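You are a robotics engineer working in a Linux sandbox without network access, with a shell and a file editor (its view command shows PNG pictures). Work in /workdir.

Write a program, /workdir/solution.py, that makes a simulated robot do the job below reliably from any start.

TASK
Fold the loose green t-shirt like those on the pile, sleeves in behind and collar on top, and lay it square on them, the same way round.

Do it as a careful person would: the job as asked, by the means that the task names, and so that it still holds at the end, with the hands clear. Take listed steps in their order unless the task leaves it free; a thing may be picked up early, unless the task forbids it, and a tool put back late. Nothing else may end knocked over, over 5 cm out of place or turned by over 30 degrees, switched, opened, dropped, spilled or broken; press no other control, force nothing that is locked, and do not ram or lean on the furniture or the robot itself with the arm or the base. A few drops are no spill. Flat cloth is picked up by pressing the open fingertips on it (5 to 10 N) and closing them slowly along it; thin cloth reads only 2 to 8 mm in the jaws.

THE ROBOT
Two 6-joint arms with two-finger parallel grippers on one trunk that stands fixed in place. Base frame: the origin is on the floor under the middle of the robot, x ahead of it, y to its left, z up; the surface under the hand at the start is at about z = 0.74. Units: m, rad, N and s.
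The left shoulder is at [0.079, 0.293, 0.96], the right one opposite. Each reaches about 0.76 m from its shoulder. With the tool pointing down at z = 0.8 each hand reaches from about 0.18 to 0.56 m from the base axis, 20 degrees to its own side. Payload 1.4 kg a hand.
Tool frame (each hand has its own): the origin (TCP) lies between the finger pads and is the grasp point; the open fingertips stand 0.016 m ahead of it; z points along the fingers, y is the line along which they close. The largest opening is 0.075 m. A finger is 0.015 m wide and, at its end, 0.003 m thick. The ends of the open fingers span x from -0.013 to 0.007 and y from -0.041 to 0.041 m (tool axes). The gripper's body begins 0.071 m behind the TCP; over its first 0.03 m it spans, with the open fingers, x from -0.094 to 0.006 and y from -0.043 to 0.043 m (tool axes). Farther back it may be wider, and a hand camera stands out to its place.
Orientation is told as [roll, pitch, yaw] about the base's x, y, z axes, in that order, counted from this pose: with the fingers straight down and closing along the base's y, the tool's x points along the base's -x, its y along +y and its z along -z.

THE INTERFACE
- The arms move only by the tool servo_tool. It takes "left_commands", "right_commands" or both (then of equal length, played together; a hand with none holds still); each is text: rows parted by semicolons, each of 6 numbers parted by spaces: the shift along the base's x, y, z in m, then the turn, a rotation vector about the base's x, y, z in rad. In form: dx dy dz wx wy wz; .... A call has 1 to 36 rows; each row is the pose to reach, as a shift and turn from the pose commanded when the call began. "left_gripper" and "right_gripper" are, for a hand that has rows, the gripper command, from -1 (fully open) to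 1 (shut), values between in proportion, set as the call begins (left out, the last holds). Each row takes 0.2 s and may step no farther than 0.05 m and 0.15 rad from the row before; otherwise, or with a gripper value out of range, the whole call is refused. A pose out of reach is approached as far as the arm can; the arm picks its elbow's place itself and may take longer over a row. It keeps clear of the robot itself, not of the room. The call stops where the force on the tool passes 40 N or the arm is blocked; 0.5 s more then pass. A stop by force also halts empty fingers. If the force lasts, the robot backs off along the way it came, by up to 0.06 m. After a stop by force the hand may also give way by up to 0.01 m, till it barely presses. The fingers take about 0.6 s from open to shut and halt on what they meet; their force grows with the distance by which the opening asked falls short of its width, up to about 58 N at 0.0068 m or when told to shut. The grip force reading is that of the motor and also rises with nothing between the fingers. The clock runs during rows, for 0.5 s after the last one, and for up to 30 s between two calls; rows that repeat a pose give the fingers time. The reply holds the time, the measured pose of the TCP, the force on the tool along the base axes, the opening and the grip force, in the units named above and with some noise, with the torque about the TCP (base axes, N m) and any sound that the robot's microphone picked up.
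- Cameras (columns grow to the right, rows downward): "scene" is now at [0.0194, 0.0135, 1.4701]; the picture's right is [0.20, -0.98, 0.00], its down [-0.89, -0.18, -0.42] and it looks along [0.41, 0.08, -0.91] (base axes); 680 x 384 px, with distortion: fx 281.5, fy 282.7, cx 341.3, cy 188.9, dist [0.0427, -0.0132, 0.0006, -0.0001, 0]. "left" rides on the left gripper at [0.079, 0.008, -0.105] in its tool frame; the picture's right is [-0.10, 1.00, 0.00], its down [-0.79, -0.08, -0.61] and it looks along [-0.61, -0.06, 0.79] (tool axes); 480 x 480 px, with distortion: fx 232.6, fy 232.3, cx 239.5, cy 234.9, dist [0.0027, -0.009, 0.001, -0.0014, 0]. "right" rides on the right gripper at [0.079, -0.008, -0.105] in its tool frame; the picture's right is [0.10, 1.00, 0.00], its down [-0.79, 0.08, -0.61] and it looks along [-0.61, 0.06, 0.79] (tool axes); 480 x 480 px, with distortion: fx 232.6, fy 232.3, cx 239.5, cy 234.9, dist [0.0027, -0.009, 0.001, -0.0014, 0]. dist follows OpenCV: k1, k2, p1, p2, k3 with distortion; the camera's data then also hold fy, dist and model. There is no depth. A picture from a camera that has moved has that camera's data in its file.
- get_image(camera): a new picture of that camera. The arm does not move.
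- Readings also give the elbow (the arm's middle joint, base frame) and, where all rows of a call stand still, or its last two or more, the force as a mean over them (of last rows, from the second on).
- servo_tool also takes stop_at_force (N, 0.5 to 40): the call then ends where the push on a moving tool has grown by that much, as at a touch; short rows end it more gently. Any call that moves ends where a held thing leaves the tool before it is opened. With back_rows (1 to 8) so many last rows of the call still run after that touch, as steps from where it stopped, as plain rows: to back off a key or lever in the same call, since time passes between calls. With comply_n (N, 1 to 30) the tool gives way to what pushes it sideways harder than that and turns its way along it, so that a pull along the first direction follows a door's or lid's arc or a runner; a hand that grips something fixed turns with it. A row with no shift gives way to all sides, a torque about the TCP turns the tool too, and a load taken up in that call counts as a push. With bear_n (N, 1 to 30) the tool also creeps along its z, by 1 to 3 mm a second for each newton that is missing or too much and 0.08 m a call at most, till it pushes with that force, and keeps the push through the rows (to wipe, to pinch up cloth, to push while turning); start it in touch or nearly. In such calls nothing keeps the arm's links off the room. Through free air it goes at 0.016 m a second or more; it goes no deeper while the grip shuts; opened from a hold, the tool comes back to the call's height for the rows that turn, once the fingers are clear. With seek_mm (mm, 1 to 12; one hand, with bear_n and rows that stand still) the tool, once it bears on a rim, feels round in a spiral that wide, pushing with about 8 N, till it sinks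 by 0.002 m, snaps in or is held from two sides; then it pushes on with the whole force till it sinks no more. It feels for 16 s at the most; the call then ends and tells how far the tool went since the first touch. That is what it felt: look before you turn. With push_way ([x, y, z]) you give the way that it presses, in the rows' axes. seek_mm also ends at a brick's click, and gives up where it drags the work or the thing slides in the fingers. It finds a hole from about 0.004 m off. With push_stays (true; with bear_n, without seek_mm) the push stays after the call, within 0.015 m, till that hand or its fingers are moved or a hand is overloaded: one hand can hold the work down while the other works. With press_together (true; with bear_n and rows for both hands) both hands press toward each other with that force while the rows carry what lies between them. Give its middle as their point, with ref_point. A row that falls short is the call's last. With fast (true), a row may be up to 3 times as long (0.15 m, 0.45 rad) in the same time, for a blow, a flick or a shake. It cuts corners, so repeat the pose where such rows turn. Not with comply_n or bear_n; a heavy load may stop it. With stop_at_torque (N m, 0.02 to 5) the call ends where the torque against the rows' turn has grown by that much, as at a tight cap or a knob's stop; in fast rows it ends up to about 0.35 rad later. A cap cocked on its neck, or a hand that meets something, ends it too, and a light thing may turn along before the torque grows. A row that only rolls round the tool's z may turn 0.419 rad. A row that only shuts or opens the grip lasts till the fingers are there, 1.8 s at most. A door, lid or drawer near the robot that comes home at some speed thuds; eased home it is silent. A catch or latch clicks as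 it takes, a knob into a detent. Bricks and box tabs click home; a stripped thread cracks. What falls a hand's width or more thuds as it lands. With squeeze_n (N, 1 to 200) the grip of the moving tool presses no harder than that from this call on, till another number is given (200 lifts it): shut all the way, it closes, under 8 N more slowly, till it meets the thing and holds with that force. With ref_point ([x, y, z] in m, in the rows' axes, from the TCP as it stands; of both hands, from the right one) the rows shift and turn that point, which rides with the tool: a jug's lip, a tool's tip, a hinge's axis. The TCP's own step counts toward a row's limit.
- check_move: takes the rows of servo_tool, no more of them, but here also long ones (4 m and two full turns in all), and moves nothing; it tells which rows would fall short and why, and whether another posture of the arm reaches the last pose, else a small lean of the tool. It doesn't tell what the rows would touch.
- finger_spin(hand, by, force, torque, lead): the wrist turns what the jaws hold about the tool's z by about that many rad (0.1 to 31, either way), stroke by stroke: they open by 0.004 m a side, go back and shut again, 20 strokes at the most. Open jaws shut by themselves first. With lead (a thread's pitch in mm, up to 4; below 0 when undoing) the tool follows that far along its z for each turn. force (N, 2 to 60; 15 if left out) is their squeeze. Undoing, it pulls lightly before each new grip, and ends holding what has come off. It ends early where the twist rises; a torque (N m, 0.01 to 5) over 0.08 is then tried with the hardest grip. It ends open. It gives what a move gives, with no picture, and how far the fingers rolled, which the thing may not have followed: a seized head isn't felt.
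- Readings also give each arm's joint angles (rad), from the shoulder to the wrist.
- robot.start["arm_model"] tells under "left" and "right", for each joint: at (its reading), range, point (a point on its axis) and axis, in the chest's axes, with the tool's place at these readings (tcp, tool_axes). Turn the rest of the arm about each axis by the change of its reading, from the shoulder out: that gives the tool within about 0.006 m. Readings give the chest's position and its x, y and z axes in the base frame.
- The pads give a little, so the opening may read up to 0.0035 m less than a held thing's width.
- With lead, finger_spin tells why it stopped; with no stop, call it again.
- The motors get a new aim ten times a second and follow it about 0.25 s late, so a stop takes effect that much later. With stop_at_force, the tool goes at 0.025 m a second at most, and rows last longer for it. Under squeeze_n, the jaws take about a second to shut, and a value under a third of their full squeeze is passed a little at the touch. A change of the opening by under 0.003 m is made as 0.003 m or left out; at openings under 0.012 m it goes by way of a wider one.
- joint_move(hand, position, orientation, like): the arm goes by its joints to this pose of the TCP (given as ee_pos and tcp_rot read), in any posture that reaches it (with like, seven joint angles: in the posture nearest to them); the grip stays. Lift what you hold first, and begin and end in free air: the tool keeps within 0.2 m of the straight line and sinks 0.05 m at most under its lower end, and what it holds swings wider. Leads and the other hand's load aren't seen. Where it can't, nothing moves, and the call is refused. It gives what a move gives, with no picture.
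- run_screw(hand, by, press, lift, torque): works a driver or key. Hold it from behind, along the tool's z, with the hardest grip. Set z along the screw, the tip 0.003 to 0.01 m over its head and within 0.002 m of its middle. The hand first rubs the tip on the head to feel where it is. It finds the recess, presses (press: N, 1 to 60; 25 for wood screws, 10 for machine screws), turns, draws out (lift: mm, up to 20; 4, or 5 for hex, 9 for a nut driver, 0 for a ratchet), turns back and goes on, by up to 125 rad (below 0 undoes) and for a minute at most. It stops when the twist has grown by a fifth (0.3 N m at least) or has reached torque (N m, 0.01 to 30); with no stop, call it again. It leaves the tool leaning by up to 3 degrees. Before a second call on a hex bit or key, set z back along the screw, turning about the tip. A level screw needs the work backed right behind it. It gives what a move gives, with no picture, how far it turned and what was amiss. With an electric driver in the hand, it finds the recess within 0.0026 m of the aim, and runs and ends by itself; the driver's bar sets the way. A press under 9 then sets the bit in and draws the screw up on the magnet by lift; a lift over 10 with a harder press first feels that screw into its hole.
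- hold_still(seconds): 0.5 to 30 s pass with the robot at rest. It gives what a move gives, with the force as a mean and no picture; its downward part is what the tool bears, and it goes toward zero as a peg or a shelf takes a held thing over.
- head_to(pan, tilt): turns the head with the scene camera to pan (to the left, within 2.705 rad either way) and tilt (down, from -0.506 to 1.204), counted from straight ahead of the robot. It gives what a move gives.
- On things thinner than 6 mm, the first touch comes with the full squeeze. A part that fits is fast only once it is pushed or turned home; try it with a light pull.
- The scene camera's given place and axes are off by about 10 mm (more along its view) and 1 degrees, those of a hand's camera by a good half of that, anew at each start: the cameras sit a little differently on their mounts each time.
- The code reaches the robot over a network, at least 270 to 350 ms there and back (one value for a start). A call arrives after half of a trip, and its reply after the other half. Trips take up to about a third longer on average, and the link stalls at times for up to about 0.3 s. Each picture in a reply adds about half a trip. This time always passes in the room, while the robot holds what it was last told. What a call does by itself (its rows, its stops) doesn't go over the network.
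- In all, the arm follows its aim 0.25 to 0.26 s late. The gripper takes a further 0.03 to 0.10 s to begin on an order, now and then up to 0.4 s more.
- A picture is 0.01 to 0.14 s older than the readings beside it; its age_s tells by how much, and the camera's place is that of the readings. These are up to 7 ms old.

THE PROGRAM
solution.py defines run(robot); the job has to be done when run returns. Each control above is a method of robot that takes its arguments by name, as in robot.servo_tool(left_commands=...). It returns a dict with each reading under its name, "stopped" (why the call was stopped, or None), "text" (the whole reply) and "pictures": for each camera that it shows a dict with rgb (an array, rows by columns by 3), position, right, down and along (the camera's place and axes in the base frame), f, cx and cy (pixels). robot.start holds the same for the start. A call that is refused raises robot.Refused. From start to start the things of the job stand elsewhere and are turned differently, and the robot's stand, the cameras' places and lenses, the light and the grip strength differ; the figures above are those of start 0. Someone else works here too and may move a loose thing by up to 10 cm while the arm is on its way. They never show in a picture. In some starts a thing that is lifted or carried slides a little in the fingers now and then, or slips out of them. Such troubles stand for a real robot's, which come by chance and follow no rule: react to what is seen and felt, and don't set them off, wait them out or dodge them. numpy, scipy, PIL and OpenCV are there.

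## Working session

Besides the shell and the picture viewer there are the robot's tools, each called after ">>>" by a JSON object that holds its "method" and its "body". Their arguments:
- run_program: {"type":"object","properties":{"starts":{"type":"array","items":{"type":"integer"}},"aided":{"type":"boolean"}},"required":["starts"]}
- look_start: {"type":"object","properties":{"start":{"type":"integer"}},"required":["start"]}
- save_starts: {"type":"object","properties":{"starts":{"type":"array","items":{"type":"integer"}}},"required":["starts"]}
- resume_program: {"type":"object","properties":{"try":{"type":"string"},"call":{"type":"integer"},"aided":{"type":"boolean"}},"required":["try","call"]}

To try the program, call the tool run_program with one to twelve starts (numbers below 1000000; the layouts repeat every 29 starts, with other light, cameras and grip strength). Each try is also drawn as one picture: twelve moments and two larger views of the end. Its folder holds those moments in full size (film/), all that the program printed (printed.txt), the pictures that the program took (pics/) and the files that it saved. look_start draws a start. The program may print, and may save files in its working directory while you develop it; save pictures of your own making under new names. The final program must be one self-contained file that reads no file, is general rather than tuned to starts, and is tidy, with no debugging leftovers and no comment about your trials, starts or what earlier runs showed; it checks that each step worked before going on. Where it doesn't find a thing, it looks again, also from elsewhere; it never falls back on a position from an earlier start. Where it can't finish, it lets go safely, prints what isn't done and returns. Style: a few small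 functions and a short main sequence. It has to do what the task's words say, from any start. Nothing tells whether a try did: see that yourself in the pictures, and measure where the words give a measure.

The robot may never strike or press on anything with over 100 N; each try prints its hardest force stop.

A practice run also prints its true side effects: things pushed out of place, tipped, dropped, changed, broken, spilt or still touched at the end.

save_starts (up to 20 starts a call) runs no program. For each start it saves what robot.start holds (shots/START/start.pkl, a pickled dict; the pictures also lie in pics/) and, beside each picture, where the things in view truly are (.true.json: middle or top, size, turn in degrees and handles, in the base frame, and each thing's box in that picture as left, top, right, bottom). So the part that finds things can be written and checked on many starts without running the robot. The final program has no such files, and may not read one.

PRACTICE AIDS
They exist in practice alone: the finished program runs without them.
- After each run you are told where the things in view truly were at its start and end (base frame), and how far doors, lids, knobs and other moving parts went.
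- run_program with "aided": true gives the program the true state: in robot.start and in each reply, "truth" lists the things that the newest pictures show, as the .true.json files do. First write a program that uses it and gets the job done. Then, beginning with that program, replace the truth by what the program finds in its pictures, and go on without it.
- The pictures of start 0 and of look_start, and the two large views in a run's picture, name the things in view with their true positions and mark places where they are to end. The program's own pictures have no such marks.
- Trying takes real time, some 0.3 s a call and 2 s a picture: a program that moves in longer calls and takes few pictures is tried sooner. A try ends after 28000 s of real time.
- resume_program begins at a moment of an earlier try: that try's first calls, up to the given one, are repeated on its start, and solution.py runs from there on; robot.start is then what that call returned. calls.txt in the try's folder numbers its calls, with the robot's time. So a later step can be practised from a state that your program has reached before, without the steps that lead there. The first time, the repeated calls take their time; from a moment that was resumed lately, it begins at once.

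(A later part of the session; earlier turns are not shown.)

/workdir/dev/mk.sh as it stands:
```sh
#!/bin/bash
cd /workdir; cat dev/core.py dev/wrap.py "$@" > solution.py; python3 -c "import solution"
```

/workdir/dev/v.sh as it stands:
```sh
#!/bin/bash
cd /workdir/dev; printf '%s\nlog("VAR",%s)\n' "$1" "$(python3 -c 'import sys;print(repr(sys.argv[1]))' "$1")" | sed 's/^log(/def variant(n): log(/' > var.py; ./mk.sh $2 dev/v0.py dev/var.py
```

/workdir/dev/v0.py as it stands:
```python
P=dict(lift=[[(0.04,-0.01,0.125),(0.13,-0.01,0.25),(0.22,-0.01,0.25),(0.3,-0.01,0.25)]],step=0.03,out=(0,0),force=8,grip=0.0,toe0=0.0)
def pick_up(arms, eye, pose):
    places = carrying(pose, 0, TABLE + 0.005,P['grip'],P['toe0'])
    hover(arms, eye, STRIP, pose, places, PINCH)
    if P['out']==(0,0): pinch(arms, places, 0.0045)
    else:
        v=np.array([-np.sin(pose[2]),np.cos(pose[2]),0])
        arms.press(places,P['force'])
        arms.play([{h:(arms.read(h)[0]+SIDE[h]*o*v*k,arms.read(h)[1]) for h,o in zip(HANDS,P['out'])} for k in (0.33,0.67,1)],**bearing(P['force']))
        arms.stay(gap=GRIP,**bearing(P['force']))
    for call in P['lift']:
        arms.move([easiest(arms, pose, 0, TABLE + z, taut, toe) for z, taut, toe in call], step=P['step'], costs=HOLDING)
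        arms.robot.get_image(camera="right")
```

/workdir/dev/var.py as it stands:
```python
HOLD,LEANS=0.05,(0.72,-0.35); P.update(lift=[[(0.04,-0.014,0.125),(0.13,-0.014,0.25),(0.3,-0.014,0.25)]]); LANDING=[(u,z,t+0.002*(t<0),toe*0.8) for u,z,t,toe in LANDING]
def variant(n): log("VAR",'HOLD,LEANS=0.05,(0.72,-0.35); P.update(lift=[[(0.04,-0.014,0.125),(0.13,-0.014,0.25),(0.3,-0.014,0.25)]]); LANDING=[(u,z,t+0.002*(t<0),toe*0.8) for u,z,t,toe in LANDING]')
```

```bash
cd /workdir; sed -n 305,402p dev/core.py; cat dev/fin.py; cat dev/wid.py; cat dev/piles.txt
```

```text
        for _ in range(2):
            close = points[abs(self.outside(pose, points)) < self.give + 0.014]
            if len(close) < 20:
                return 0.0, pose
            pose = least_squares(lambda p: self.outside(p, close), pose, loss="cauchy", f_scale=self.give, max_nfev=15).x
        return np.mean(cKDTree(close[:, :2]).query(self.at(pose))[0] < 0.015), pose


def shirt_shape(left, right, *more):
    return Shape([(u - WAIST, v) for u, v in left + [(u, -v) for u, v in right[-2:0:-1]]], *more)


FLAT = shirt_shape(OPEN, OPEN, 0.743)
HALF_DONE = shirt_shape(FIRST, OPEN, 0.744, 0.02)
STRIP = shirt_shape(TUCKED, TUCKED, 0.747, 0.022)
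PILE = Shape(STACK, 0.76)

# The next fold of a side: which side, its line's v at the shoulder and at the hem, and how far inward it is laid down.
FOLDS = {FLAT: (1, (0.101, 0.095), -0.02), HALF_DONE: (-1, (0.099, 0.092), 0.004)}


def green_edges(picture, on_table=False):
    """Viewing rays, in the camera's axes, of the outer edges of all green cloth in a picture.
    With on_table, only those that border on the light table."""
    rgb = cv2.GaussianBlur(picture["rgb"].astype(np.float32), (0, 0), 0.6)
    light = rgb.sum(2)
    rgb = cv2.resize(rgb / np.median(rgb[light > np.percentile(light, 75)], 0) + 0.02, None, fx=3, fy=3)
    green = (rgb[..., 0] < 0.83 * rgb[..., 1]) & (rgb[..., 2] < 0.95 * rgb[..., 1])
    green = cv2.morphologyEx(green.astype(np.uint8), cv2.MORPH_OPEN, np.ones((5, 5), np.uint8))
    outlines = cv2.findContours(green, cv2.RETR_EXTERNAL, cv2.CHAIN_APPROX_NONE)[0]
    pixels = np.vstack([np.zeros((0, 2), int)] + [c[::4, 0] for c in outlines if cv2.contourArea(c) > 2000])
    if on_table:
        high, low = (near(light, np.ones((7, 7)))[tuple(pixels.T[::-1] // 3)] for near in (cv2.dilate, cv2.erode))
        pixels = pixels[high > np.maximum(0.62 * np.percentile(light, 90), 1.35 * low)]
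    if not len(pixels):
        return np.zeros((0, 3))
    lens = np.array([[picture["f"], 0, picture["cx"]], [0, picture["fy"], picture["cy"]], [0, 0, 1]])
    rays = cv2.undistortPoints((pixels[:, None] - 1) / 3, lens, np.array(picture["dist"], float))[:, 0]
    return np.c_[rays, np.ones(len(rays))]


def camera(picture):
    return np.array(picture["position"]), np.array([picture["right"], picture["down"], picture["along"]]).T


def landed(origin, rays, z):
    """Where rays (base axes) come down to height z."""
    return origin + rays * (z - origin[2]) / np.minimum(rays[:, 2:], -0.01)


def wrist_offsets(hand, place, picture, shirt, pile):
    """The wrist's offsets with which a hand's camera sees the flat shirt where it lies: a list of one, or of none."""
    origin, axes = camera(picture)
    rays = green_edges(picture, on_table=True)[::3] @ axes.T
    rays /= np.linalg.norm(rays, axis=1, keepdims=True)

    def misses(x, rays):
        tip, rot = Arm(hand, x[:3]).actual(*place)
        about = rot @ place[1].T
        eye = tip + about @ (origin - place[0]) + x[3:6]
        points = landed(eye, rays @ about.T, FLAT.z)
        return FLAT.outside(shirt, points) / np.linalg.norm(points - eye, axis=1) - x[6]
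    x = np.zeros(7)
    rays = rays[(rays[:, 2] < -0.4) & (PILE.outside(pile, landed(origin, rays, PILE.z)) > 0.06) & (abs(misses(x, rays)) < 0.17)]
    if len(rays) < 50:
        return []
    for scale, stiff in ((0.04, 30), (0.015, 10), (0.006, 2), (0.002, 0.3)):
        def residual(x):
            miss = misses(x, rays) / scale
            return np.r_[np.sign(miss) * np.sqrt(np.log1p(miss ** 2)) * scale, 0.02 * x[:3], 0.3 * stiff * x[3:6], stiff * x[6]]
        x = least_squares(residual, x, max_nfev=12).x
    good = np.mean(abs(misses(x, rays)) < 0.008) > 0.7 and np.linalg.norm(x[3:6]) < 0.035 and abs(x[:3]).max() < 0.2
    return [x[:3]] if good else []


class Eye:
    """The head's camera. A view is a picture with its green edges."""
    TURNS = ((-0.2, 0.85), (-0.7, 1.15), (0.5, 1.15), (0.0, 1.1))      # pan and tilt; the last is for the work

    def __init__(self, robot):
        self.robot, self.mount, self.view = robot, np.zeros(6), None

    def glance(self):
        picture = self.robot.get_image(camera="scene")["pictures"]["scene"]
        return picture, green_edges(picture)

    def look(self, head=None):
        if head:
            self.robot.head_to(pan=head[0], tilt=head[1])
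        self.view = self.glance()
        return self.view

    def edges(self, z, view=None, mount=None):
        """Where the edges in a view (else that of the last look) lie, taken to be at height z."""
        picture, rays = view or self.view
        mount = self.mount if mount is None else mount
        origin, axes = camera(picture)
        return landed(origin + axes @ mount[:3], rays @ (axes @ turn(mount[3:])).T, z)
"""fin.py run starts... : the end state in the pile's axes: head view, top view with the pile's outline (red), side view"""
import sys,glob,re,ast; sys.path.insert(0,'/workdir/dev')
from rect import *
import core,vt
def pileview(f,pile,z,res=0.001,half=0.17):
    p=loadpic(f); n=int(2*half/res); g=half-(np.arange(n)+.5)*res; U,V=np.meshgrid(g,g,indexing='ij')
    P=core.spot(pile,U,V,z).reshape(-1,3); A=np.array([p['right'],p['down'],p['along']]); C=(P-p['position'])@A.T; C[:,2]=np.maximum(C[:,2],1e-3)
    K=np.array([[p['f'],0,p['cx']],[0,p['fy'],p['cy']],[0,0,1]]); px=cv2.projectPoints(C,np.zeros(3),np.zeros(3),K,np.array(p['dist'],float))[0].reshape(n,n,2).astype(np.float32)
    return cv2.remap(p['rgb'],px[...,0],px[...,1],cv2.INTER_CUBIC)
G=lambda im:(255*(im/255.)**0.65).astype(np.uint8)
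def mask(im):
    r=cv2.GaussianBlur(im.astype(np.float32),(0,0),1); L=r.sum(2); r=r/np.median(r[L>np.percentile(L,85)],0)+0.02
    m=((r[...,0]<0.85*r[...,1])&(r[...,2]<0.97*r[...,1])).astype(np.uint8); m=cv2.morphologyEx(m,cv2.MORPH_OPEN,np.ones((5,5),np.uint8))
    return max(cv2.findContours(m,cv2.RETR_EXTERNAL,cv2.CHAIN_APPROX_NONE)[0],key=cv2.contourArea)
def last_truth(d):
    t=[l for l in open(d+'/log.txt') if l.startswith('   truth')]
    return ast.literal_eval(t[-1][9:])
if __name__=='__main__':
  run=int(sys.argv[1]); tiles=[]
  for s in sys.argv[2:]:
    d=f'/workdir/runs/{run:03d}_start{s}'; q,pile=vt.truth(int(s)); t=last_truth(d)
    o=lambda p:np.r_[core.own_axes(pile,np.array([p]))[0],p[2]-0.781]*1000
    f=lambda p:'(%4.0f %4.0f %3.0f)'%tuple(o(p))
    print(f'{s:>3} c',f(t['centre']),'top',round((t['top_z']-.781)*1000),'neck',f(t['neck']),'hem',f(t['own_corners'][0]),f(t['own_corners'][1]),'slv',f(t['own_corners'][3]),f(t['own_corners'][2]),t['lies_open'])
    H=[h for h in sorted(glob.glob(d+'/pics/*_right.png')) if not h.endswith('000_right.png')]; S=sorted(glob.glob(d+'/pics/*_scene.png'))[-1]
    ims=[G(pileview(S,pile,0.79,0.34/320))]
    if len(H)>=3:
        c=mask(pileview(H[0],pile,0.768,0.34/320,0.25)); x,y,w,h=cv2.boundingRect(c); mid=np.array([x+w/2,y+h/2])
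        sh=(235-mid)*0.34/320; pl=np.r_[core.spot(pile,sh[1],sh[0],0)[:2],pile[2]]
        c=mask(pileview(H[0],pl,0.768,0.34/320)); a=G(pileview(H[-2],pl,0.79,0.34/320)); cv2.polylines(a,[c],True,(255,0,0),1)
        ims+=[a,cv2.resize(G(loadpic(H[-1])['rgb'][:400,40:440]),(320,320),interpolation=cv2.INTER_AREA)]
    else: ims+=[ims[0]*0]*2
    ims=[cv2.resize(i,(320,320)) for i in ims]
    cv2.putText(ims[0],s,(5,315),0,0.6,(255,0,0),2); tiles.append(np.hstack(ims))
  if len(tiles)%2: tiles.append(tiles[0]*0)
  cv2.imwrite('/workdir/dev/m.png',np.vstack([np.hstack(tiles[i:i+2]) for i in range(0,len(tiles),2)])[:,:,::-1])
"""wid.py run starts: measured edges (left/right v) of the cloth after every step, in the fitted pose's axes"""
import sys,re,ast,glob,numpy as np; sys.path.insert(0,'/workdir/dev'); import core,vt
from rect import loadpic
def entries(d):
    L=open(d+'/log.txt').read().split('\n'); F=sorted(f for f in glob.glob(d+'/pics/*_scene.png') if not f.endswith('000_scene.png')); k=0; out=[]
    for i,l in enumerate(L):
        m=re.match(r'\d+ (\w+) (\S*)',l)
        if m and m[1]=="get_i":
            j=i+1; t=None; fits=[]
            while j<len(L) and L[j].startswith('   '):
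                if L[j].startswith('   truth'): t=ast.literal_eval(L[j][9:])
                f=re.match(r"   fit \['(\w+)'\] \[\s*(\S+)\s+(\S+)\s*\] (\S+) seen (\S+)",L[j])
                if f: fits.append((f[1],np.array([float(f[2]),float(f[3]),np.radians(float(f[4]))]),float(f[5])))
                j+=1
            fits.sort(key=lambda f:(f[0]=='PILE',-f[2]))
            out.append(dict(file=F[k] if k<len(F) else None,where=m[2],truth=t,fits=fits,prev=L[i-1])); k+=1
    return out
def eye_of(d):
    m=[l for l in open(d+'/log.txt') if l.startswith('   mount')]
    if m: e=core.Eye(None); e.mount=np.array(ast.literal_eval(m[0][9:])); return e,entries(d)
    E=entries(d); e=core.Eye(vt.Fake([x['file'] for x in E[:5]])); e.survey(); return e,E
if __name__=='__main__':
  for s in sys.argv[2:]:
    d=f'/workdir/runs/{int(sys.argv[1]):03d}_start{s}'; e,E=eye_of(d)
    for x in E[5:]:
        if not x['fits'] or x['fits'][0][0] not in('STRIP',) or 'moved' in x['where']: continue
        name,p,seen=x['fits'][0]; pic=loadpic(x['file']); P=core.own_axes(p,e.edges(0.747,(pic,core.green_edges(pic))))
        P=P[(abs(P[:,1])<0.17)&(abs(P[:,0])<0.3)]; row=''
        for u in (-0.22,-0.12,0,0.1,0.18):
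            q=P[abs(P[:,0]-u)<0.01,1]; a,b=(np.median(q[q>0]) if (q>0).any() else np.nan),(np.median(q[q<0]) if (q<0).any() else np.nan)
            row+='| %3.0f %4.0f =%3.0f '%(a*1000,b*1000,(a-b)*1000)
        t=x['truth']; o=lambda q:'%4.0f'%(core.own_axes(p,np.array([q]))[0,1]*1000); c=t['own_corners']
        print(f'{s:>3} {np.degrees(p[2]):3.0f} {seen:4}',row,'neck',o(t['neck']),'hem',o(c[0]),o(c[1]),'slv',o(c[3]),o(c[2]),'top %2.0f'%((t['top_z']-.74)*1000))
130 0.347 -0.547 -101
127 0.329 -0.398 -63
129 0.308 -0.453 -91
124 0.417 -0.409 -61
```

```bash
cd /workdir; python3 dev/end.py 47 119 129 130 140 145 146 148 149 151 152 153 155
```

```text
119 c (  -4    2  17) top 44 neck ( 116   -6   2) hem ( 104   28   5) (  94    5  12) slv -69 | v@-80  118/-100 @0  121/ -93 @75  113/ -89 far 115
129 c (  -3   12  17) top 42 neck ( 117    6   1) hem (  80   29   6) ( 104  -19   7) slv -78 | v@-80  121/ -91 @0  124/ -85 @75  133/ -87 far 114
130 c (   0   -6  17) top 41 neck ( 110  -24   2) hem (  92   10   7) (  98  -17  22) slv -24 | v@-80  120/-105 @0  122/-106 @75  118/-107 far 116
140 c (  -4    4  16) top 40 neck ( 112   -1   2) hem ( 117   54   2) (  86    1  22) slv -37 | v@-80  118/-102 @0  121/ -97 @75  127/-102 far 113
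145 c (   7    1  16) top 42 neck ( 123    5  -5) hem ( 111   27   3) (  75  -26  16) slv -55 | v@-80  118/ -98 @0  120/-101 @75  124/-105 far 125
146 c (  -6    3  16) top 40 neck ( 111  -13   2) hem (  87   43   8) ( 107  -34   5) slv -37 | v@-80  112/-100 @0  115/ -97 @75  121/ -94 far 106
148 c (  -0   -7  15) top 39 neck ( 117  -25   2) hem (  97    2  11) (  98  -25   8) slv -32 | v@-80  116/ -97 @0  120/-107 @75  113/-110 far 120
149 c (   7    2  17) top 42 neck ( 122    8  -4) hem ( 106   53  19) (  93   -2  16) slv -43 | v@-80  128/-106 @0  131/ -96 @75  133/ -92 far 125
151 c (  -6    2  18) top 46 neck ( 126    0  -5) hem (  85   10   5) (  73  -22  11) slv -65 | v@-80  124/ -97 @0  128/-101 @75  132/ -96 far 125
152 c (  -1   -3  16) top 42 neck ( 120  -15  -1) hem (  97   33  17) (  93  -23   8) slv -66 | v@-80  120/-101 @0  123/-103 @75  116/ -96 far 120
153 c (   0   -1  17) top 42 neck ( 124  -10  -3) hem (  96   27  12) (  89  -11  11) slv -27 | v@-80  124/-106 @0  128/-102 @75  132/-101 far 125
155 c (   2   -1  18) top 49 neck ( 120  -15   7) hem (  70   17  12) (  97  -36  10) slv -47 | v@-80  118/-104 @0  120/ -96 @75  113/-110 far 129
```

View /workdir/dev/m.png

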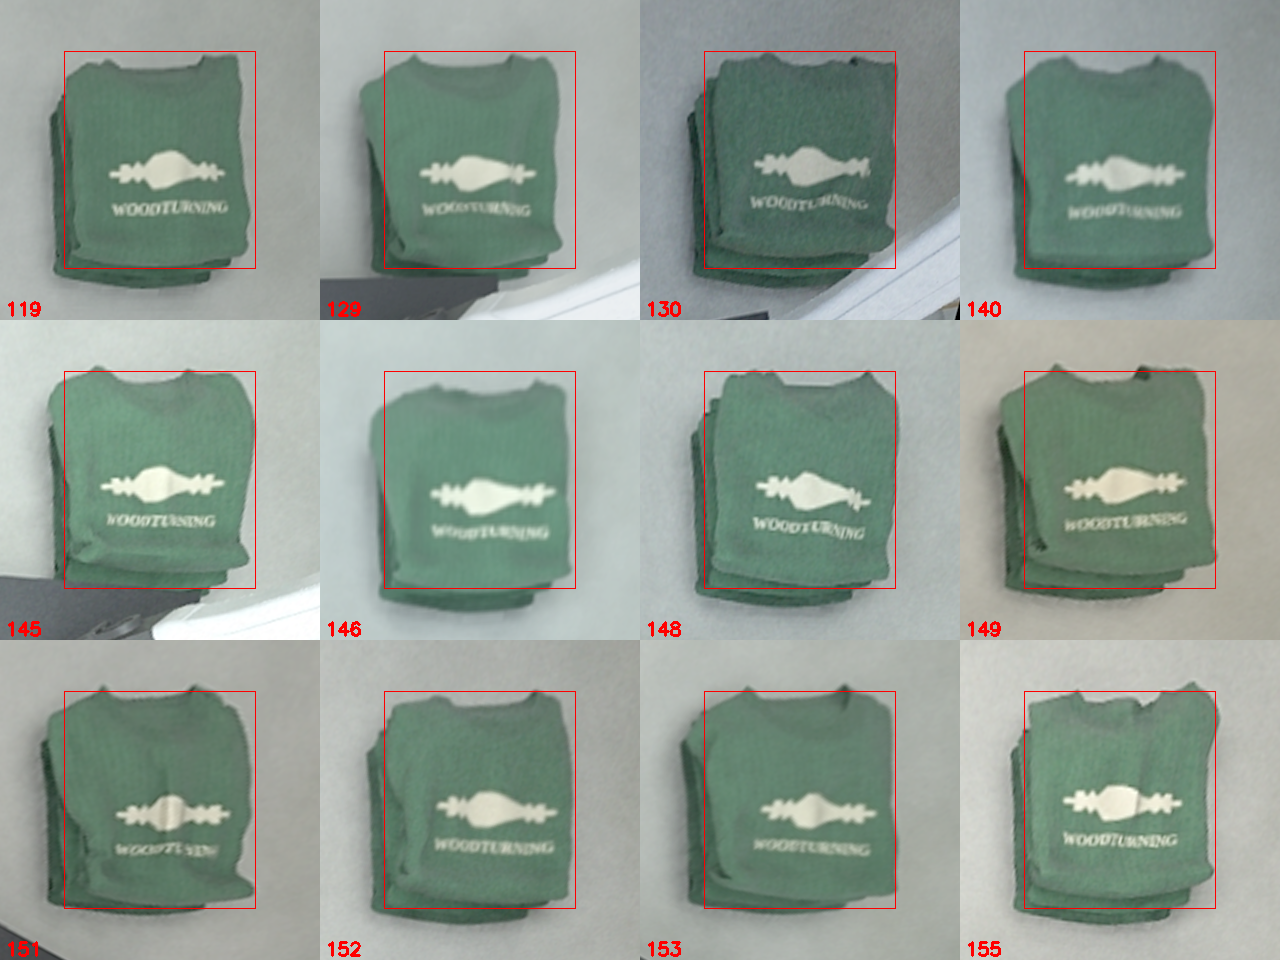

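```bash
cd /workdir; dev/v.sh "HOLD,LEANS=0.053,(0.72,-0.35); P.update(lift=[[(0.04,-0.014,0.125),(0.13,-0.014,0.25),(0.3,-0.014,0.25)]]); LANDING=[(0.108,0.26,-0.005,0.2),(0.108,0.22,-0.005,0.2),(0.088,0.19,-0.005,0.2),(0.048,0.145,-0.005,0.2),(0.003,0.1,-0.003,0.18),(-0.059,0.05,0.002,0.14),(-0.089,0.035,0.008,0.05),(-0.089,0.022,0.012,0)]"; tail -3 solution.py | cut -c1-200
```

```text
        arms.robot.get_image(camera="right")
HOLD,LEANS=0.053,(0.72,-0.35); P.update(lift=[[(0.04,-0.014,0.125),(0.13,-0.014,0.25),(0.3,-0.014,0.25)]]); LANDING=[(0.108,0.26,-0.005,0.2),(0.108,0.22,-0.005,0.2),(0.088,0.19,-0.005,0.2),(0.048,0.14
def variant(n): log("VAR",'HOLD,LEANS=0.053,(0.72,-0.35); P.update(lift=[[(0.04,-0.014,0.125),(0.13,-0.014,0.25),(0.3,-0.014,0.25)]]); LANDING=[(0.108,0.26,-0.005,0.2),(0.108,0.22,-0.005,0.2),(0.088,0
```

>>> {"method": "run_program", "body": {"starts": [119,129,130,140,145,146,148,149,151,152,153,155], "aided": true}}

```text
start 119: the program ran to its end; ended at 180 s after 68 calls; force stops 0; side effects: none; picture: runs/048_start119/film.png
truly, at the start (base frame, m): green t-shirt middle [0.448, 0.156, 0.742], its own corners (two of the hem, then the upper outer ends) [[0.181, 0.327, 0.742], [0.197, -0.037, 0.743], [0.587, -0.112, 0.743], [0.563, 0.436, 0.743]], the middle of its top edge [0.672, 0.166, 0.742], 100% lying open; folded green t-shirt middle [0.418, -0.345, 0.771], turned -89.0 degrees; folded green t-shirt middle [0.412, -0.339, 0.75], turned -91.0 degrees
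truly, at the end (base frame, m): green t-shirt middle [0.414, -0.346, 0.795], its own corners (two of the hem, then the upper outer ends) [[0.524, -0.313, 0.787], [0.526, -0.359, 0.788], [0.459, -0.292, 0.795], [0.459, -0.342, 0.788]], the middle of its top edge [0.53, -0.359, 0.793], 27% lying open; folded green t-shirt middle [0.418, -0.345, 0.771], turned -89.0 degrees; folded green t-shirt middle [0.412, -0.339, 0.75], turned -91.0 degrees

start 129: the program ran to its end; ended at 217 s after 81 calls; force stops 0; side effects: none; picture: runs/048_start129/film.png
truly, at the start (base frame, m): green t-shirt middle [0.475, -0.047, 0.742], its own corners (two of the hem, then the upper outer ends) [[0.182, 0.076, 0.742], [0.26, -0.281, 0.743], [0.657, -0.288, 0.743], [0.54, 0.248, 0.743]], the middle of its top edge [0.694, 0.0, 0.742], 100% lying open; folded green t-shirt middle [0.288, -0.448, 0.771], turned -90.0 degrees; folded green t-shirt middle [0.282, -0.443, 0.75], turned -93.0 degrees
truly, at the end (base frame, m): green t-shirt middle [0.305, -0.452, 0.795], its own corners (two of the hem, then the upper outer ends) [[0.399, -0.443, 0.792], [0.41, -0.484, 0.791], [0.352, -0.404, 0.797], [0.362, -0.473, 0.797]], the middle of its top edge [0.424, -0.47, 0.783], 27% lying open; folded green t-shirt middle [0.309, -0.455, 0.771], turned -91.0 degrees; folded green t-shirt middle [0.301, -0.452, 0.75], turned -93.0 degrees

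start 130: the program ran to its end; ended at 237 s after 82 calls; force stops 0; side effects: none; picture: runs/048_start130/film.png
truly, at the start (base frame, m): green t-shirt middle [0.47, -0.07, 0.742], its own corners (two of the hem, then the upper outer ends) [[0.201, 0.099, 0.742], [0.22, -0.265, 0.743], [0.61, -0.337, 0.743], [0.583, 0.211, 0.743]], the middle of its top edge [0.694, -0.058, 0.742], 100% lying open; folded green t-shirt middle [0.36, -0.545, 0.771], turned -101.0 degrees; folded green t-shirt middle [0.355, -0.538, 0.75], turned -104.0 degrees
truly, at the end (base frame, m): green t-shirt middle [0.346, -0.544, 0.795], its own corners (two of the hem, then the upper outer ends) [[0.463, -0.495, 0.787], [0.44, -0.614, 0.787], [0.416, -0.532, 0.798], [0.397, -0.572, 0.787]], the middle of its top edge [0.461, -0.561, 0.78], 28% lying open; folded green t-shirt middle [0.342, -0.544, 0.771], turned -101.0 degrees; folded green t-shirt middle [0.337, -0.541, 0.75], turned -103.0 degrees

start 140: the program ran to its end; ended at 180 s after 68 calls; force stops 0; side effects: none; picture: runs/048_start140/film.png
truly, at the start (base frame, m): green t-shirt middle [0.495, 0.101, 0.742], its own corners (two of the hem, then the upper outer ends) [[0.215, 0.25, 0.742], [0.259, -0.112, 0.743], [0.654, -0.156, 0.743], [0.587, 0.389, 0.743]], the middle of its top edge [0.717, 0.128, 0.742], 100% lying open; folded green t-shirt middle [0.411, -0.358, 0.771], turned -91.0 degrees; folded green t-shirt middle [0.405, -0.352, 0.75], turned -94.0 degrees
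truly, at the end (base frame, m): green t-shirt middle [0.405, -0.355, 0.797], its own corners (two of the hem, then the upper outer ends) [[0.52, -0.33, 0.794], [0.501, -0.352, 0.799], [0.455, -0.309, 0.797], [0.449, -0.371, 0.8]], the middle of its top edge [0.523, -0.371, 0.792], 27% lying open; folded green t-shirt middle [0.411, -0.358, 0.771], turned -91.0 degrees; folded green t-shirt middle [0.405, -0.352, 0.75], turned -94.0 degrees

start 145: the program ran to its end; ended at 211 s after 80 calls; force stops 0; side effects: none; picture: runs/048_start145/film.png
truly, at the start (base frame, m): green t-shirt middle [0.451, 0.04, 0.742], its own corners (two of the hem, then the upper outer ends) [[0.183, 0.209, 0.742], [0.201, -0.155, 0.743], [0.591, -0.227, 0.743], [0.564, 0.321, 0.743]], the middle of its top edge [0.675, 0.052, 0.742], 100% lying open; folded green t-shirt middle [0.274, -0.411, 0.771], turned -86.0 degrees; folded green t-shirt middle [0.268, -0.406, 0.75], turned -88.0 degrees
truly, at the end (base frame, m): green t-shirt middle [0.303, -0.417, 0.795], its own corners (two of the hem, then the upper outer ends) [[0.392, -0.37, 0.788], [0.417, -0.485, 0.783], [0.355, -0.358, 0.804], [0.372, -0.413, 0.787]], the middle of its top edge [0.421, -0.421, 0.775], 28% lying open; folded green t-shirt middle [0.296, -0.414, 0.771], turned -85.0 degrees; folded green t-shirt middle [0.29, -0.415, 0.75], turned -88.0 degrees

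start 146: the program ran to its end; ended at 186 s after 68 calls; force stops 0; side effects: none; picture: runs/048_start146/film.png
truly, at the start (base frame, m): green t-shirt middle [0.553, 0.142, 0.742], its own corners (two of the hem, then the upper outer ends) [[0.28, 0.304, 0.742], [0.308, -0.06, 0.743], [0.7, -0.122, 0.743], [0.659, 0.425, 0.743]], the middle of its top edge [0.776, 0.158, 0.742], 100% lying open; folded green t-shirt middle [0.444, -0.317, 0.771], turned -94.0 degrees; folded green t-shirt middle [0.438, -0.311, 0.75], turned -97.0 degrees
truly, at the end (base frame, m): green t-shirt middle [0.435, -0.314, 0.798], its own corners (two of the hem, then the upper outer ends) [[0.538, -0.281, 0.794], [0.53, -0.339, 0.797], [0.482, -0.264, 0.801], [0.479, -0.3, 0.787]], the middle of its top edge [0.555, -0.335, 0.783], 26% lying open; folded green t-shirt middle [0.444, -0.317, 0.771], turned -94.0 degrees; folded green t-shirt middle [0.438, -0.311, 0.75], turned -97.0 degrees

start 148: the program ran to its end; ended at 180 s after 68 calls; force stops 0; side effects: none; picture: runs/048_start148/film.png
truly, at the start (base frame, m): green t-shirt middle [0.448, 0.156, 0.742], its own corners (two of the hem, then the upper outer ends) [[0.181, 0.327, 0.742], [0.197, -0.037, 0.743], [0.587, -0.112, 0.743], [0.563, 0.436, 0.743]], the middle of its top edge [0.672, 0.166, 0.742], 100% lying open; folded green t-shirt middle [0.418, -0.345, 0.771], turned -89.0 degrees; folded green t-shirt middle [0.412, -0.339, 0.75], turned -91.0 degrees
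truly, at the end (base frame, m): green t-shirt middle [0.419, -0.341, 0.798], its own corners (two of the hem, then the upper outer ends) [[0.546, -0.275, 0.789], [0.498, -0.333, 0.804], [0.475, -0.311, 0.81], [0.468, -0.34, 0.795]], the middle of its top edge [0.539, -0.341, 0.786], 27% lying open; folded green t-shirt middle [0.418, -0.345, 0.771], turned -89.0 degrees; folded green t-shirt middle [0.412, -0.339, 0.75], turned -91.0 degrees

start 149: the program ran to its end; ended at 226 s after 80 calls; force stops 0; side effects: none; picture: runs/048_start149/film.png
truly, at the start (base frame, m): green t-shirt middle [0.513, -0.018, 0.742], its own corners (two of the hem, then the upper outer ends) [[0.248, 0.156, 0.742], [0.259, -0.208, 0.743], [0.648, -0.288, 0.743], [0.631, 0.26, 0.743]], the middle of its top edge [0.737, -0.011, 0.742], 100% lying open
truly, at the end (base frame, m): green t-shirt middle [0.451, -0.469, 0.798], its own corners (two of the hem, then the upper outer ends) [[0.536, -0.415, 0.792], [0.56, -0.479, 0.786], [0.487, -0.417, 0.803], [0.483, -0.463, 0.786]], the middle of its top edge [0.559, -0.441, 0.784], 26% lying open; folded green t-shirt middle [0.45, -0.466, 0.771], turned -73.0 degrees; folded green t-shirt middle [0.442, -0.468, 0.75], turned -74.0 degrees

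start 151: the program ran to its end; ended at 211 s after 80 calls; force stops 0; side effects: none; picture: runs/048_start151/film.png
truly, at the start (base frame, m): green t-shirt middle [0.486, 0.037, 0.742], its own corners (two of the hem, then the upper outer ends) [[0.193, 0.158, 0.742], [0.272, -0.198, 0.743], [0.669, -0.203, 0.743], [0.55, 0.332, 0.743]], the middle of its top edge [0.704, 0.086, 0.742], 100% lying open; folded green t-shirt middle [0.365, -0.396, 0.771], turned -60.0 degrees; folded green t-shirt middle [0.357, -0.394, 0.75], turned -63.0 degrees
truly, at the end (base frame, m): green t-shirt middle [0.373, -0.405, 0.799], its own corners (two of the hem, then the upper outer ends) [[0.457, -0.343, 0.793], [0.45, -0.388, 0.786], [0.413, -0.331, 0.809], [0.417, -0.413, 0.807]], the middle of its top edge [0.487, -0.349, 0.782], 27% lying open; folded green t-shirt middle [0.379, -0.397, 0.771], turned -62.0 degrees; folded green t-shirt middle [0.371, -0.4, 0.75], turned -64.0 degrees

start 152: the program ran to its end; ended at 187 s after 68 calls; force stops 0; side effects: none; picture: runs/048_start152/film.png
truly, at the start (base frame, m): green t-shirt middle [0.555, 0.085, 0.742], its own corners (two of the hem, then the upper outer ends) [[0.284, 0.251, 0.742], [0.307, -0.113, 0.743], [0.699, -0.181, 0.743], [0.664, 0.367, 0.743]], the middle of its top edge [0.779, 0.099, 0.742], 100% lying open; folded green t-shirt middle [0.423, -0.335, 0.771], turned -77.0 degrees; folded green t-shirt middle [0.416, -0.331, 0.75], turned -80.0 degrees
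truly, at the end (base frame, m): green t-shirt middle [0.422, -0.335, 0.799], its own corners (two of the hem, then the upper outer ends) [[0.521, -0.266, 0.786], [0.501, -0.316, 0.801], [0.462, -0.272, 0.811], [0.468, -0.327, 0.797]], the middle of its top edge [0.541, -0.32, 0.782], 26% lying open; folded green t-shirt middle [0.423, -0.335, 0.771], turned -77.0 degrees; folded green t-shirt middle [0.416, -0.331, 0.75], turned -80.0 degrees

start 153: the program ran to its end; ended at 219 s after 80 calls; force stops 0; side effects: none; picture: runs/048_start153/film.png
truly, at the start (base frame, m): green t-shirt middle [0.469, 0.054, 0.742], its own corners (two of the hem, then the upper outer ends) [[0.215, 0.243, 0.742], [0.204, -0.121, 0.743], [0.588, -0.224, 0.743], [0.604, 0.324, 0.743]], the middle of its top edge [0.693, 0.047, 0.742], 100% lying open; folded green t-shirt middle [0.398, -0.412, 0.771], turned -60.0 degrees; folded green t-shirt middle [0.39, -0.41, 0.75], turned -63.0 degrees
truly, at the end (base frame, m): green t-shirt middle [0.418, -0.411, 0.797], its own corners (two of the hem, then the upper outer ends) [[0.491, -0.345, 0.787], [0.51, -0.378, 0.797], [0.438, -0.352, 0.802], [0.482, -0.379, 0.806]], the middle of its top edge [0.534, -0.374, 0.786], 28% lying open; folded green t-shirt middle [0.418, -0.407, 0.771], turned -61.0 degrees; folded green t-shirt middle [0.41, -0.408, 0.75], turned -63.0 degrees

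start 155: the program ran to its end; ended at 188 s after 68 calls; force stops 0; side effects: none; picture: runs/048_start155/film.png
truly, at the start (base frame, m): green t-shirt middle [0.493, 0.094, 0.742], its own corners (two of the hem, then the upper outer ends) [[0.205, 0.229, 0.742], [0.269, -0.131, 0.743], [0.666, -0.154, 0.743], [0.57, 0.387, 0.743]], the middle of its top edge [0.713, 0.134, 0.742], 100% lying open; folded green t-shirt middle [0.402, -0.302, 0.771], turned -84.0 degrees; folded green t-shirt middle [0.396, -0.297, 0.75], turned -87.0 degrees
truly, at the end (base frame, m): green t-shirt middle [0.405, -0.299, 0.799], its own corners (two of the hem, then the upper outer ends) [[0.478, -0.266, 0.805], [0.485, -0.307, 0.8], [0.453, -0.251, 0.813], [0.469, -0.288, 0.795]], the middle of its top edge [0.525, -0.294, 0.776], 27% lying open; folded green t-shirt middle [0.402, -0.302, 0.771], turned -84.0 degrees; folded green t-shirt middle [0.396, -0.297, 0.75], turned -87.0 degrees
```

```bash
cd /workdir; python3 dev/end.py 48 119 129 130 140 145 146 148 149 151 152 153 155
```

```text
119 c (  -4   -1  14) top 32 neck ( 112  -16  12) hem ( 107   30   6) ( 108  -16   7) slv -50 | v@-80  118/-105 @0  121/-103 @75  113/-103 far 122
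129 c (  -4    3  14) top 40 neck ( 115  -13   2) hem (  90   14  11) ( 101  -27  10) slv -69 | v@-80  121/ -97 @0  124/ -96 @75  120/-101 far 122
130 c (   4    1  14) top 38 neck ( 120    6  -1) hem ( 109   71   6) ( 110  -50   6) slv -43 | v@-80  121/ -97 @0  123/-107 @75  121/-116 far 120
140 c (  -6    3  16) top 41 neck ( 112  -11  11) hem ( 108   30  13) (  90    8  18) slv -62 | v@-80  120/ -98 @0  121/ -96 @75  120/ -87 far 119
145 c (   7   -4  14) top 42 neck ( 124  -18  -6) hem (  99   35   7) ( 114  -81   2) slv -56 | v@-80  116/-102 @0  119/-106 @75  129/-116 far 125
146 c (  -9    2  17) top 43 neck ( 112  -10   2) hem (  91   42  13) (  87  -16  16) slv -36 | v@-80  113/-103 @0  115/-101 @75  106/ -94 far 107
148 c (   1    4  17) top 43 neck ( 121    2   5) hem ( 129   68   8) (  80   11  23) slv -29 | v@-80  116/-103 @0  119/ -98 @75  119/ -97 far 123
149 c (   0   -3  17) top 43 neck ( 112   -8   3) hem (  97   24  11) ( 101  -45   5) slv -43 | v@-80  127/-114 @0  130/-113 @75  128/-109 far 120
151 c (  -9   -4  18) top 39 neck ( 118   -8   1) hem (  94   11  12) (  67  -25   5) slv -74 | v@-80  124/ -97 @0  127/-109 @75  130/-104 far 121
152 c (  -1    0  18) top 44 neck ( 118  -12   1) hem ( 111   45   5) (  80    1  20) slv -55 | v@-80  120/ -96 @0  123/ -98 @75  116/ -95 far 118
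153 c (  -2   -3  16) top 39 neck ( 117  -27   5) hem (  94   19   6) (  95  -19  16) slv -45 | v@-80  125/-113 @0  129/-112 @75  132/-103 far 120
155 c (   3    3  18) top 47 neck ( 123   -5  -5) hem (  79   28  24) (  82  -14  19) slv -38 | v@-80  118/-103 @0  119/ -97 @75  127/ -96 far 119
```

View /workdir/dev/m.png

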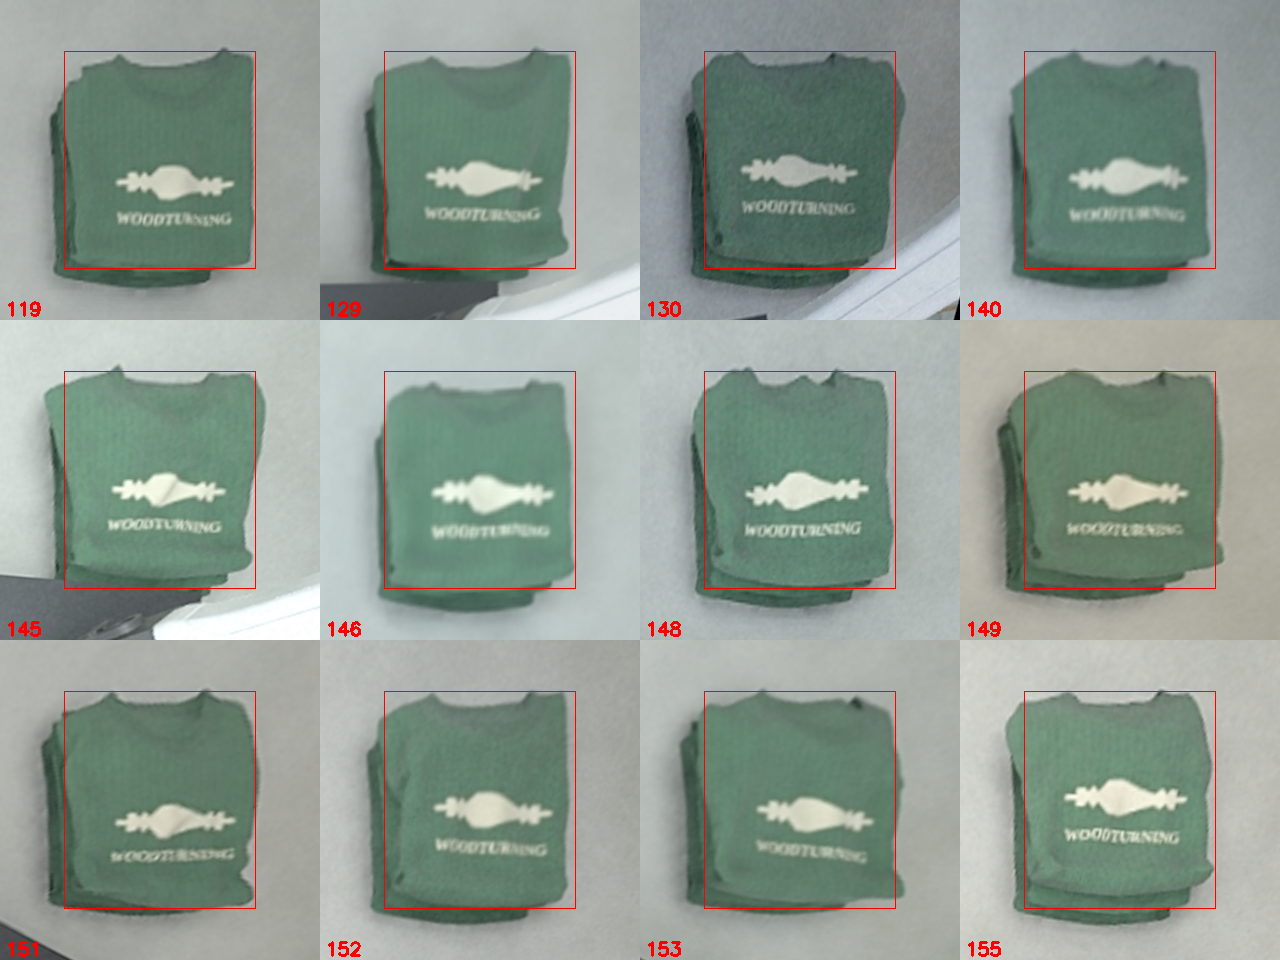

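```bash
cd /workdir; python3 dev/wid.py 48 119 129 130 140 145 146 148 149 151 152 153 155; python3 dev/wid.py 47 119 129 130 140 145 146 148 149 151 152 153 155
```

```text
119  85 0.99 |  95 -100 =195 |  98  -97 =195 |  99  -95 =194 |  93  -95 =189 |  93  -93 =187  neck  -12 hem   50  -26 slv  -48   59 top 25
119  29  1.0 |  94  -99 =193 |  97  -95 =192 |  97  -92 =189 |  93  -94 =187 |  93  -94 =187  neck  -13 hem   51  -26 slv  -47   59 top 25
129  85  1.0 |  96  -99 =195 |  96  -95 =192 |  98  -95 =192 |  93  -97 =190 |  97  -96 =193  neck   -8 hem   29  -27 slv  -56   58 top 24
129  29 0.99 |  95  -97 =192 |  94  -95 =189 |  96  -92 =187 |  93  -95 =188 |  95  -96 =191  neck  -11 hem   29  -30 slv  -57   59 top 23
129  29 0.99 |  95  -97 =192 |  95  -95 =189 |  96  -92 =187 |  93  -95 =188 |  95  -96 =191  neck  -12 hem   29  -30 slv  -57   59 top 23
130  85  1.0 |  97 -100 =197 |  99  -96 =195 |  90  -94 =183 |  91  -91 =182 |  93  -92 =185  neck   12 hem   41  -17 slv  -56   40 top 25
130  29  1.0 |  96  -99 =194 |  95  -94 =190 |  90  -90 =180 |  91  -88 =179 |  90  -95 =185  neck    6 hem   38  -21 slv  -57   39 top 22
130  29  1.0 |  96  -98 =194 |  95  -95 =190 |  90  -90 =180 |  91  -89 =179 |  90  -96 =186  neck    6 hem   38  -21 slv  -57   39 top 22
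140  86  1.0 |  91  -97 =188 |  96  -94 =190 |  95  -91 =186 |  92  -95 =187 |  92  -93 =185  neck   -8 hem   34  -18 slv  -45   56 top 24
140  28  1.0 |  92  -95 =187 |  95  -93 =188 |  94  -89 =183 |  91  -93 =184 |  91  -93 =184  neck  -12 hem   31  -22 slv  -46   55 top 24
145  84  1.0 |  93  -97 =190 |  96  -95 =191 |  98  -96 =194 |  95  -97 =192 |  98  -98 =196  neck   -3 hem   27  -74 slv  -52   65 top 27
145  29  1.0 |  93  -95 =188 |  93  -95 =188 |  96  -93 =189 |  94  -94 =189 |  96  -95 =191  neck   -6 hem   27  -76 slv  -54   65 top 26
145  29  1.0 |  92  -95 =188 |  93  -94 =187 |  96  -93 =189 |  94  -94 =188 |  96  -96 =192  neck   -6 hem   27  -76 slv  -54   65 top 26
146  85 0.99 |  90  -98 =187 |  96  -93 =189 |  97  -91 =189 |  94  -99 =193 |  94  -94 =188  neck   -6 hem   43  -21 slv  -56   58 top 27
146  29  1.0 |  89 -127 =216 |  95  -92 =187 |  96  -90 =185 |  93  -96 =189 |  92  -93 =186  neck   -7 hem   44  -20 slv  -55   58 top 23
148  84  1.0 |  97 -102 =198 |  97  -95 =192 |  95  -96 =191 |  97  -96 =193 |  97  -98 =195  neck    6 hem   36  -21 slv  -49   60 top 24
148  29  1.0 |  96 -100 =196 |  94  -93 =187 |  94  -92 =186 |  95  -94 =190 |  95  -99 =194  neck    3 hem   36  -21 slv  -49   59 top 23
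149  84  1.0 |  96  -96 =192 |  97  -97 =194 |  98  -94 =191 |  96  -99 =195 |  98  -97 =196  neck   -2 hem   32  -45 slv  -30   50 top 28
149  29  1.0 |  97 -100 =196 |  96  -97 =192 |  97  -90 =187 |  95  -97 =192 |  97  -98 =195  neck   -6 hem   33  -47 slv  -30   48 top 25
149  30  1.0 |  97  -99 =196 |  96  -97 =193 |  97  -91 =188 |  95  -97 =192 |  96  -98 =194  neck   -7 hem   33  -46 slv  -31   48 top 25
151  83  1.0 |  92  -98 =190 |  94  -92 =185 |  94  -90 =184 |  92  -97 =189 |  95  -94 =189  neck   -4 hem   26  -30 slv  -57   50 top 25
151  29  1.0 |  91  -98 =189 |  93  -89 =182 |  93  -89 =182 |  92  -95 =186 |  94  -93 =187  neck   -8 hem   28  -30 slv  -58   50 top 23
151  29  1.0 |  92  -98 =190 |  93  -90 =182 |  93  -89 =183 |  92  -95 =187 |  93  -94 =187  neck   -8 hem   28  -29 slv  -58   50 top 23
152  84  1.0 |  96  -95 =191 |  93  -90 =184 |  88  -89 =177 |  87  -89 =177 |  92  -87 =179  neck   -1 hem   41  -14 slv  -56   54 top 28
152  29  1.0 |  94  -95 =189 |  93  -90 =183 |  87  -87 =174 |  88  -88 =176 |  89  -87 =176  neck   -4 hem   41  -14 slv  -55   55 top 24
153  86 0.99 |  97 -100 =197 |  98  -98 =196 | 101  -97 =199 |  96  -97 =194 |  97  -99 =196  neck   -9 hem   31  -33 slv  -50   59 top 26
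153  29  1.0 |  96  -98 =195 |  96  -96 =192 |  98  -94 =192 |  96  -96 =191 |  96  -98 =194  neck  -10 hem   33  -33 slv  -49   60 top 24
153  29  1.0 |  96  -98 =194 |  96  -96 =192 |  99  -94 =193 |  96  -95 =191 |  96  -99 =195  neck  -10 hem   33  -33 slv  -49   60 top 24
155  86  1.0 |  97  -96 =193 |  97  -97 =193 |  97  -96 =193 |  96  -97 =192 | 100 -100 =199  neck   -1 hem   32  -18 slv  -35   58 top 30
155  29  1.0 |  94  -92 =186 |  93  -94 =187 |  93  -92 =185 |  94  -94 =188 |  97 -100 =197  neck   -6 hem   31  -21 slv  -37   55 top 29
119  85  1.0 |  95 -103 =198 | 100  -99 =199 |  98  -94 =192 |  93  -95 =187 |  91  -94 =185  neck   -8 hem   48  -34 slv  -41   61 top 23
119  29  1.0 |  94 -101 =196 |  98  -96 =194 |  96  -92 =187 |  92  -94 =186 |  90  -95 =185  neck   -9 hem   49  -33 slv  -38   60 top 23
129  84  1.0 |  96  -97 =193 |  95  -95 =190 |  92  -94 =186 |  92  -92 =184 |  94  -93 =186  neck   -3 hem   30  -33 slv  -47   57 top 25
129  29 0.99 |  94  -96 =190 |  93  -92 =186 |  92  -90 =182 |  91  -91 =182 |  91  -93 =184  neck   -7 hem   30  -33 slv  -48   54 top 24
129  29 0.99 |  94  -96 =190 |  93  -92 =185 |  92  -90 =182 |  91  -91 =182 |  91  -93 =184  neck   -7 hem   30  -33 slv  -48   54 top 24
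130  85  1.0 |  96  -97 =193 |  98  -94 =192 |  97 -100 =197 |  97 -100 =197 | 101 -100 =201  neck   -0 hem   31  -16 slv  -53   53 top 26
130  29  1.0 |  95  -96 =191 |  95  -94 =189 |  95  -95 =191 |  96  -97 =193 |  99  -99 =198  neck   -2 hem   32  -18 slv  -55   52 top 26
130  29  1.0 |  96  -96 =192 |  95  -95 =190 |  95  -96 =191 |  96  -97 =193 | 100  -99 =199  neck   -2 hem   32  -18 slv  -55   52 top 26
140  84  1.0 |  93  -97 =190 |  98  -96 =194 |  97  -96 =193 |  94  -94 =188 |  97  -98 =195  neck   -3 hem   35  -28 slv  -53   63 top 25
140  28  1.0 |  94  -99 =193 |  96  -95 =191 |  95  -95 =190 |  93  -94 =188 |  96  -99 =194  neck   -6 hem   34  -31 slv  -55   61 top 21
145  84  1.0 |  95  -96 =191 |  94  -95 =189 |  95  -94 =188 |  95  -96 =192 |  96  -97 =193  neck    3 hem   28  -21 slv  -47   61 top 23
145  29  1.0 |  93  -94 =187 |  93  -93 =186 |  94  -91 =185 |  94  -94 =188 |  93  -96 =189  neck   -1 hem   25  -21 slv  -49   60 top 22
145  29  1.0 |  93  -93 =187 |  93  -93 =186 |  94  -91 =185 |  94  -94 =188 |  93  -97 =190  neck   -2 hem   26  -21 slv  -49   59 top 22
146  85  1.0 |  97  -95 =191 |  97  -96 =193 |  96  -97 =193 |  93  -96 =189 |  98  -92 =190  neck   -8 hem   32  -27 slv  -53   49 top 24
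146  28  1.0 |  96 -158 =254 |  95  -95 =190 |  95  -94 =190 |  93  -95 =187 |  96  -93 =189  neck  -10 hem   32  -27 slv  -52   49 top 23
148  85  1.0 |  97  -99 =196 |  99  -98 =198 |  96  -97 =193 |  94  -95 =189 |  96  -95 =191  neck    6 hem   44  -18 slv  -48   59 top 22
148  28  1.0 |  98  -98 =196 |  97  -98 =195 |  94  -94 =188 |  93  -93 =186 |  95  -96 =191  neck    3 hem   45  -21 slv  -49   58 top 23
149  84  1.0 |  93  -95 =188 |  95  -91 =186 |  93  -96 =189 |  94  -98 =192 |  96  -93 =189  neck    6 hem   29  -32 slv  -47   54 top 24
149  30  1.0 |  93  -93 =186 |  93  -91 =183 |  93  -94 =187 |  94  -95 =189 |  95  -94 =188  neck    2 hem   29  -38 slv  -47   53 top 24
149  30  1.0 |  92  -93 =185 |  93  -90 =183 |  93  -93 =186 |  94  -95 =189 |  95  -94 =188  neck    2 hem   29  -38 slv  -47   53 top 24
151  84 0.99 |  88  -91 =179 |  90  -87 =177 |  90  -89 =179 |  91  -91 =182 |  94  -93 =187  neck   -0 hem   24  -22 slv  -65   66 top 31
151  29 0.99 |  90  -92 =182 |  88  -88 =176 |  90  -87 =176 |  91  -90 =181 |  92  -95 =187  neck   -3 hem   24  -21 slv  -64   67 top 27
151  29  1.0 |  90  -92 =182 |  88  -88 =176 |  89  -87 =176 |  90  -90 =180 |  92  -95 =187  neck   -3 hem   25  -21 slv  -64   67 top 27
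152  84 0.97 |  96  -96 =192 |  94  -91 =185 |  87  -91 =178 |  86  -88 =174 |  92  -85 =177  neck   -1 hem   29  -21 slv  -65   54 top 28
152  29 0.97 |  94  -94 =188 |  92  -90 =182 |  88  -89 =177 |  87  -87 =174 |  90  -85 =175  neck   -3 hem   30  -19 slv  -56   53 top 24
153  84 0.99 |  93  -99 =192 |  97  -96 =193 |  98  -95 =192 |  94  -96 =190 |  94  -97 =191  neck   -3 hem   28  -57 slv  -55   54 top 26
153  29 0.99 |  93  -96 =188 |  95  -94 =189 |  96  -91 =187 |  94  -94 =187 |  92  -97 =189  neck   -5 hem   28  -57 slv  -54   55 top 25
153  29 0.99 |  93  -97 =189 |  95  -94 =189 |  96  -91 =187 |  93  -93 =187 |  92  -97 =189  neck   -5 hem   28  -57 slv  -54   55 top 25
155  84  1.0 |  96 -100 =196 |  96  -93 =189 |  96  -96 =193 |  94  -95 =189 |  97 -100 =197  neck    3 hem   32  -42 slv  -53   59 top 23
155  29  1.0 |  95  -97 =192 |  94  -93 =187 |  95  -94 =189 |  94  -93 =188 |  96 -100 =196  neck    0 hem   31  -45 slv  -54   56 top 23
```

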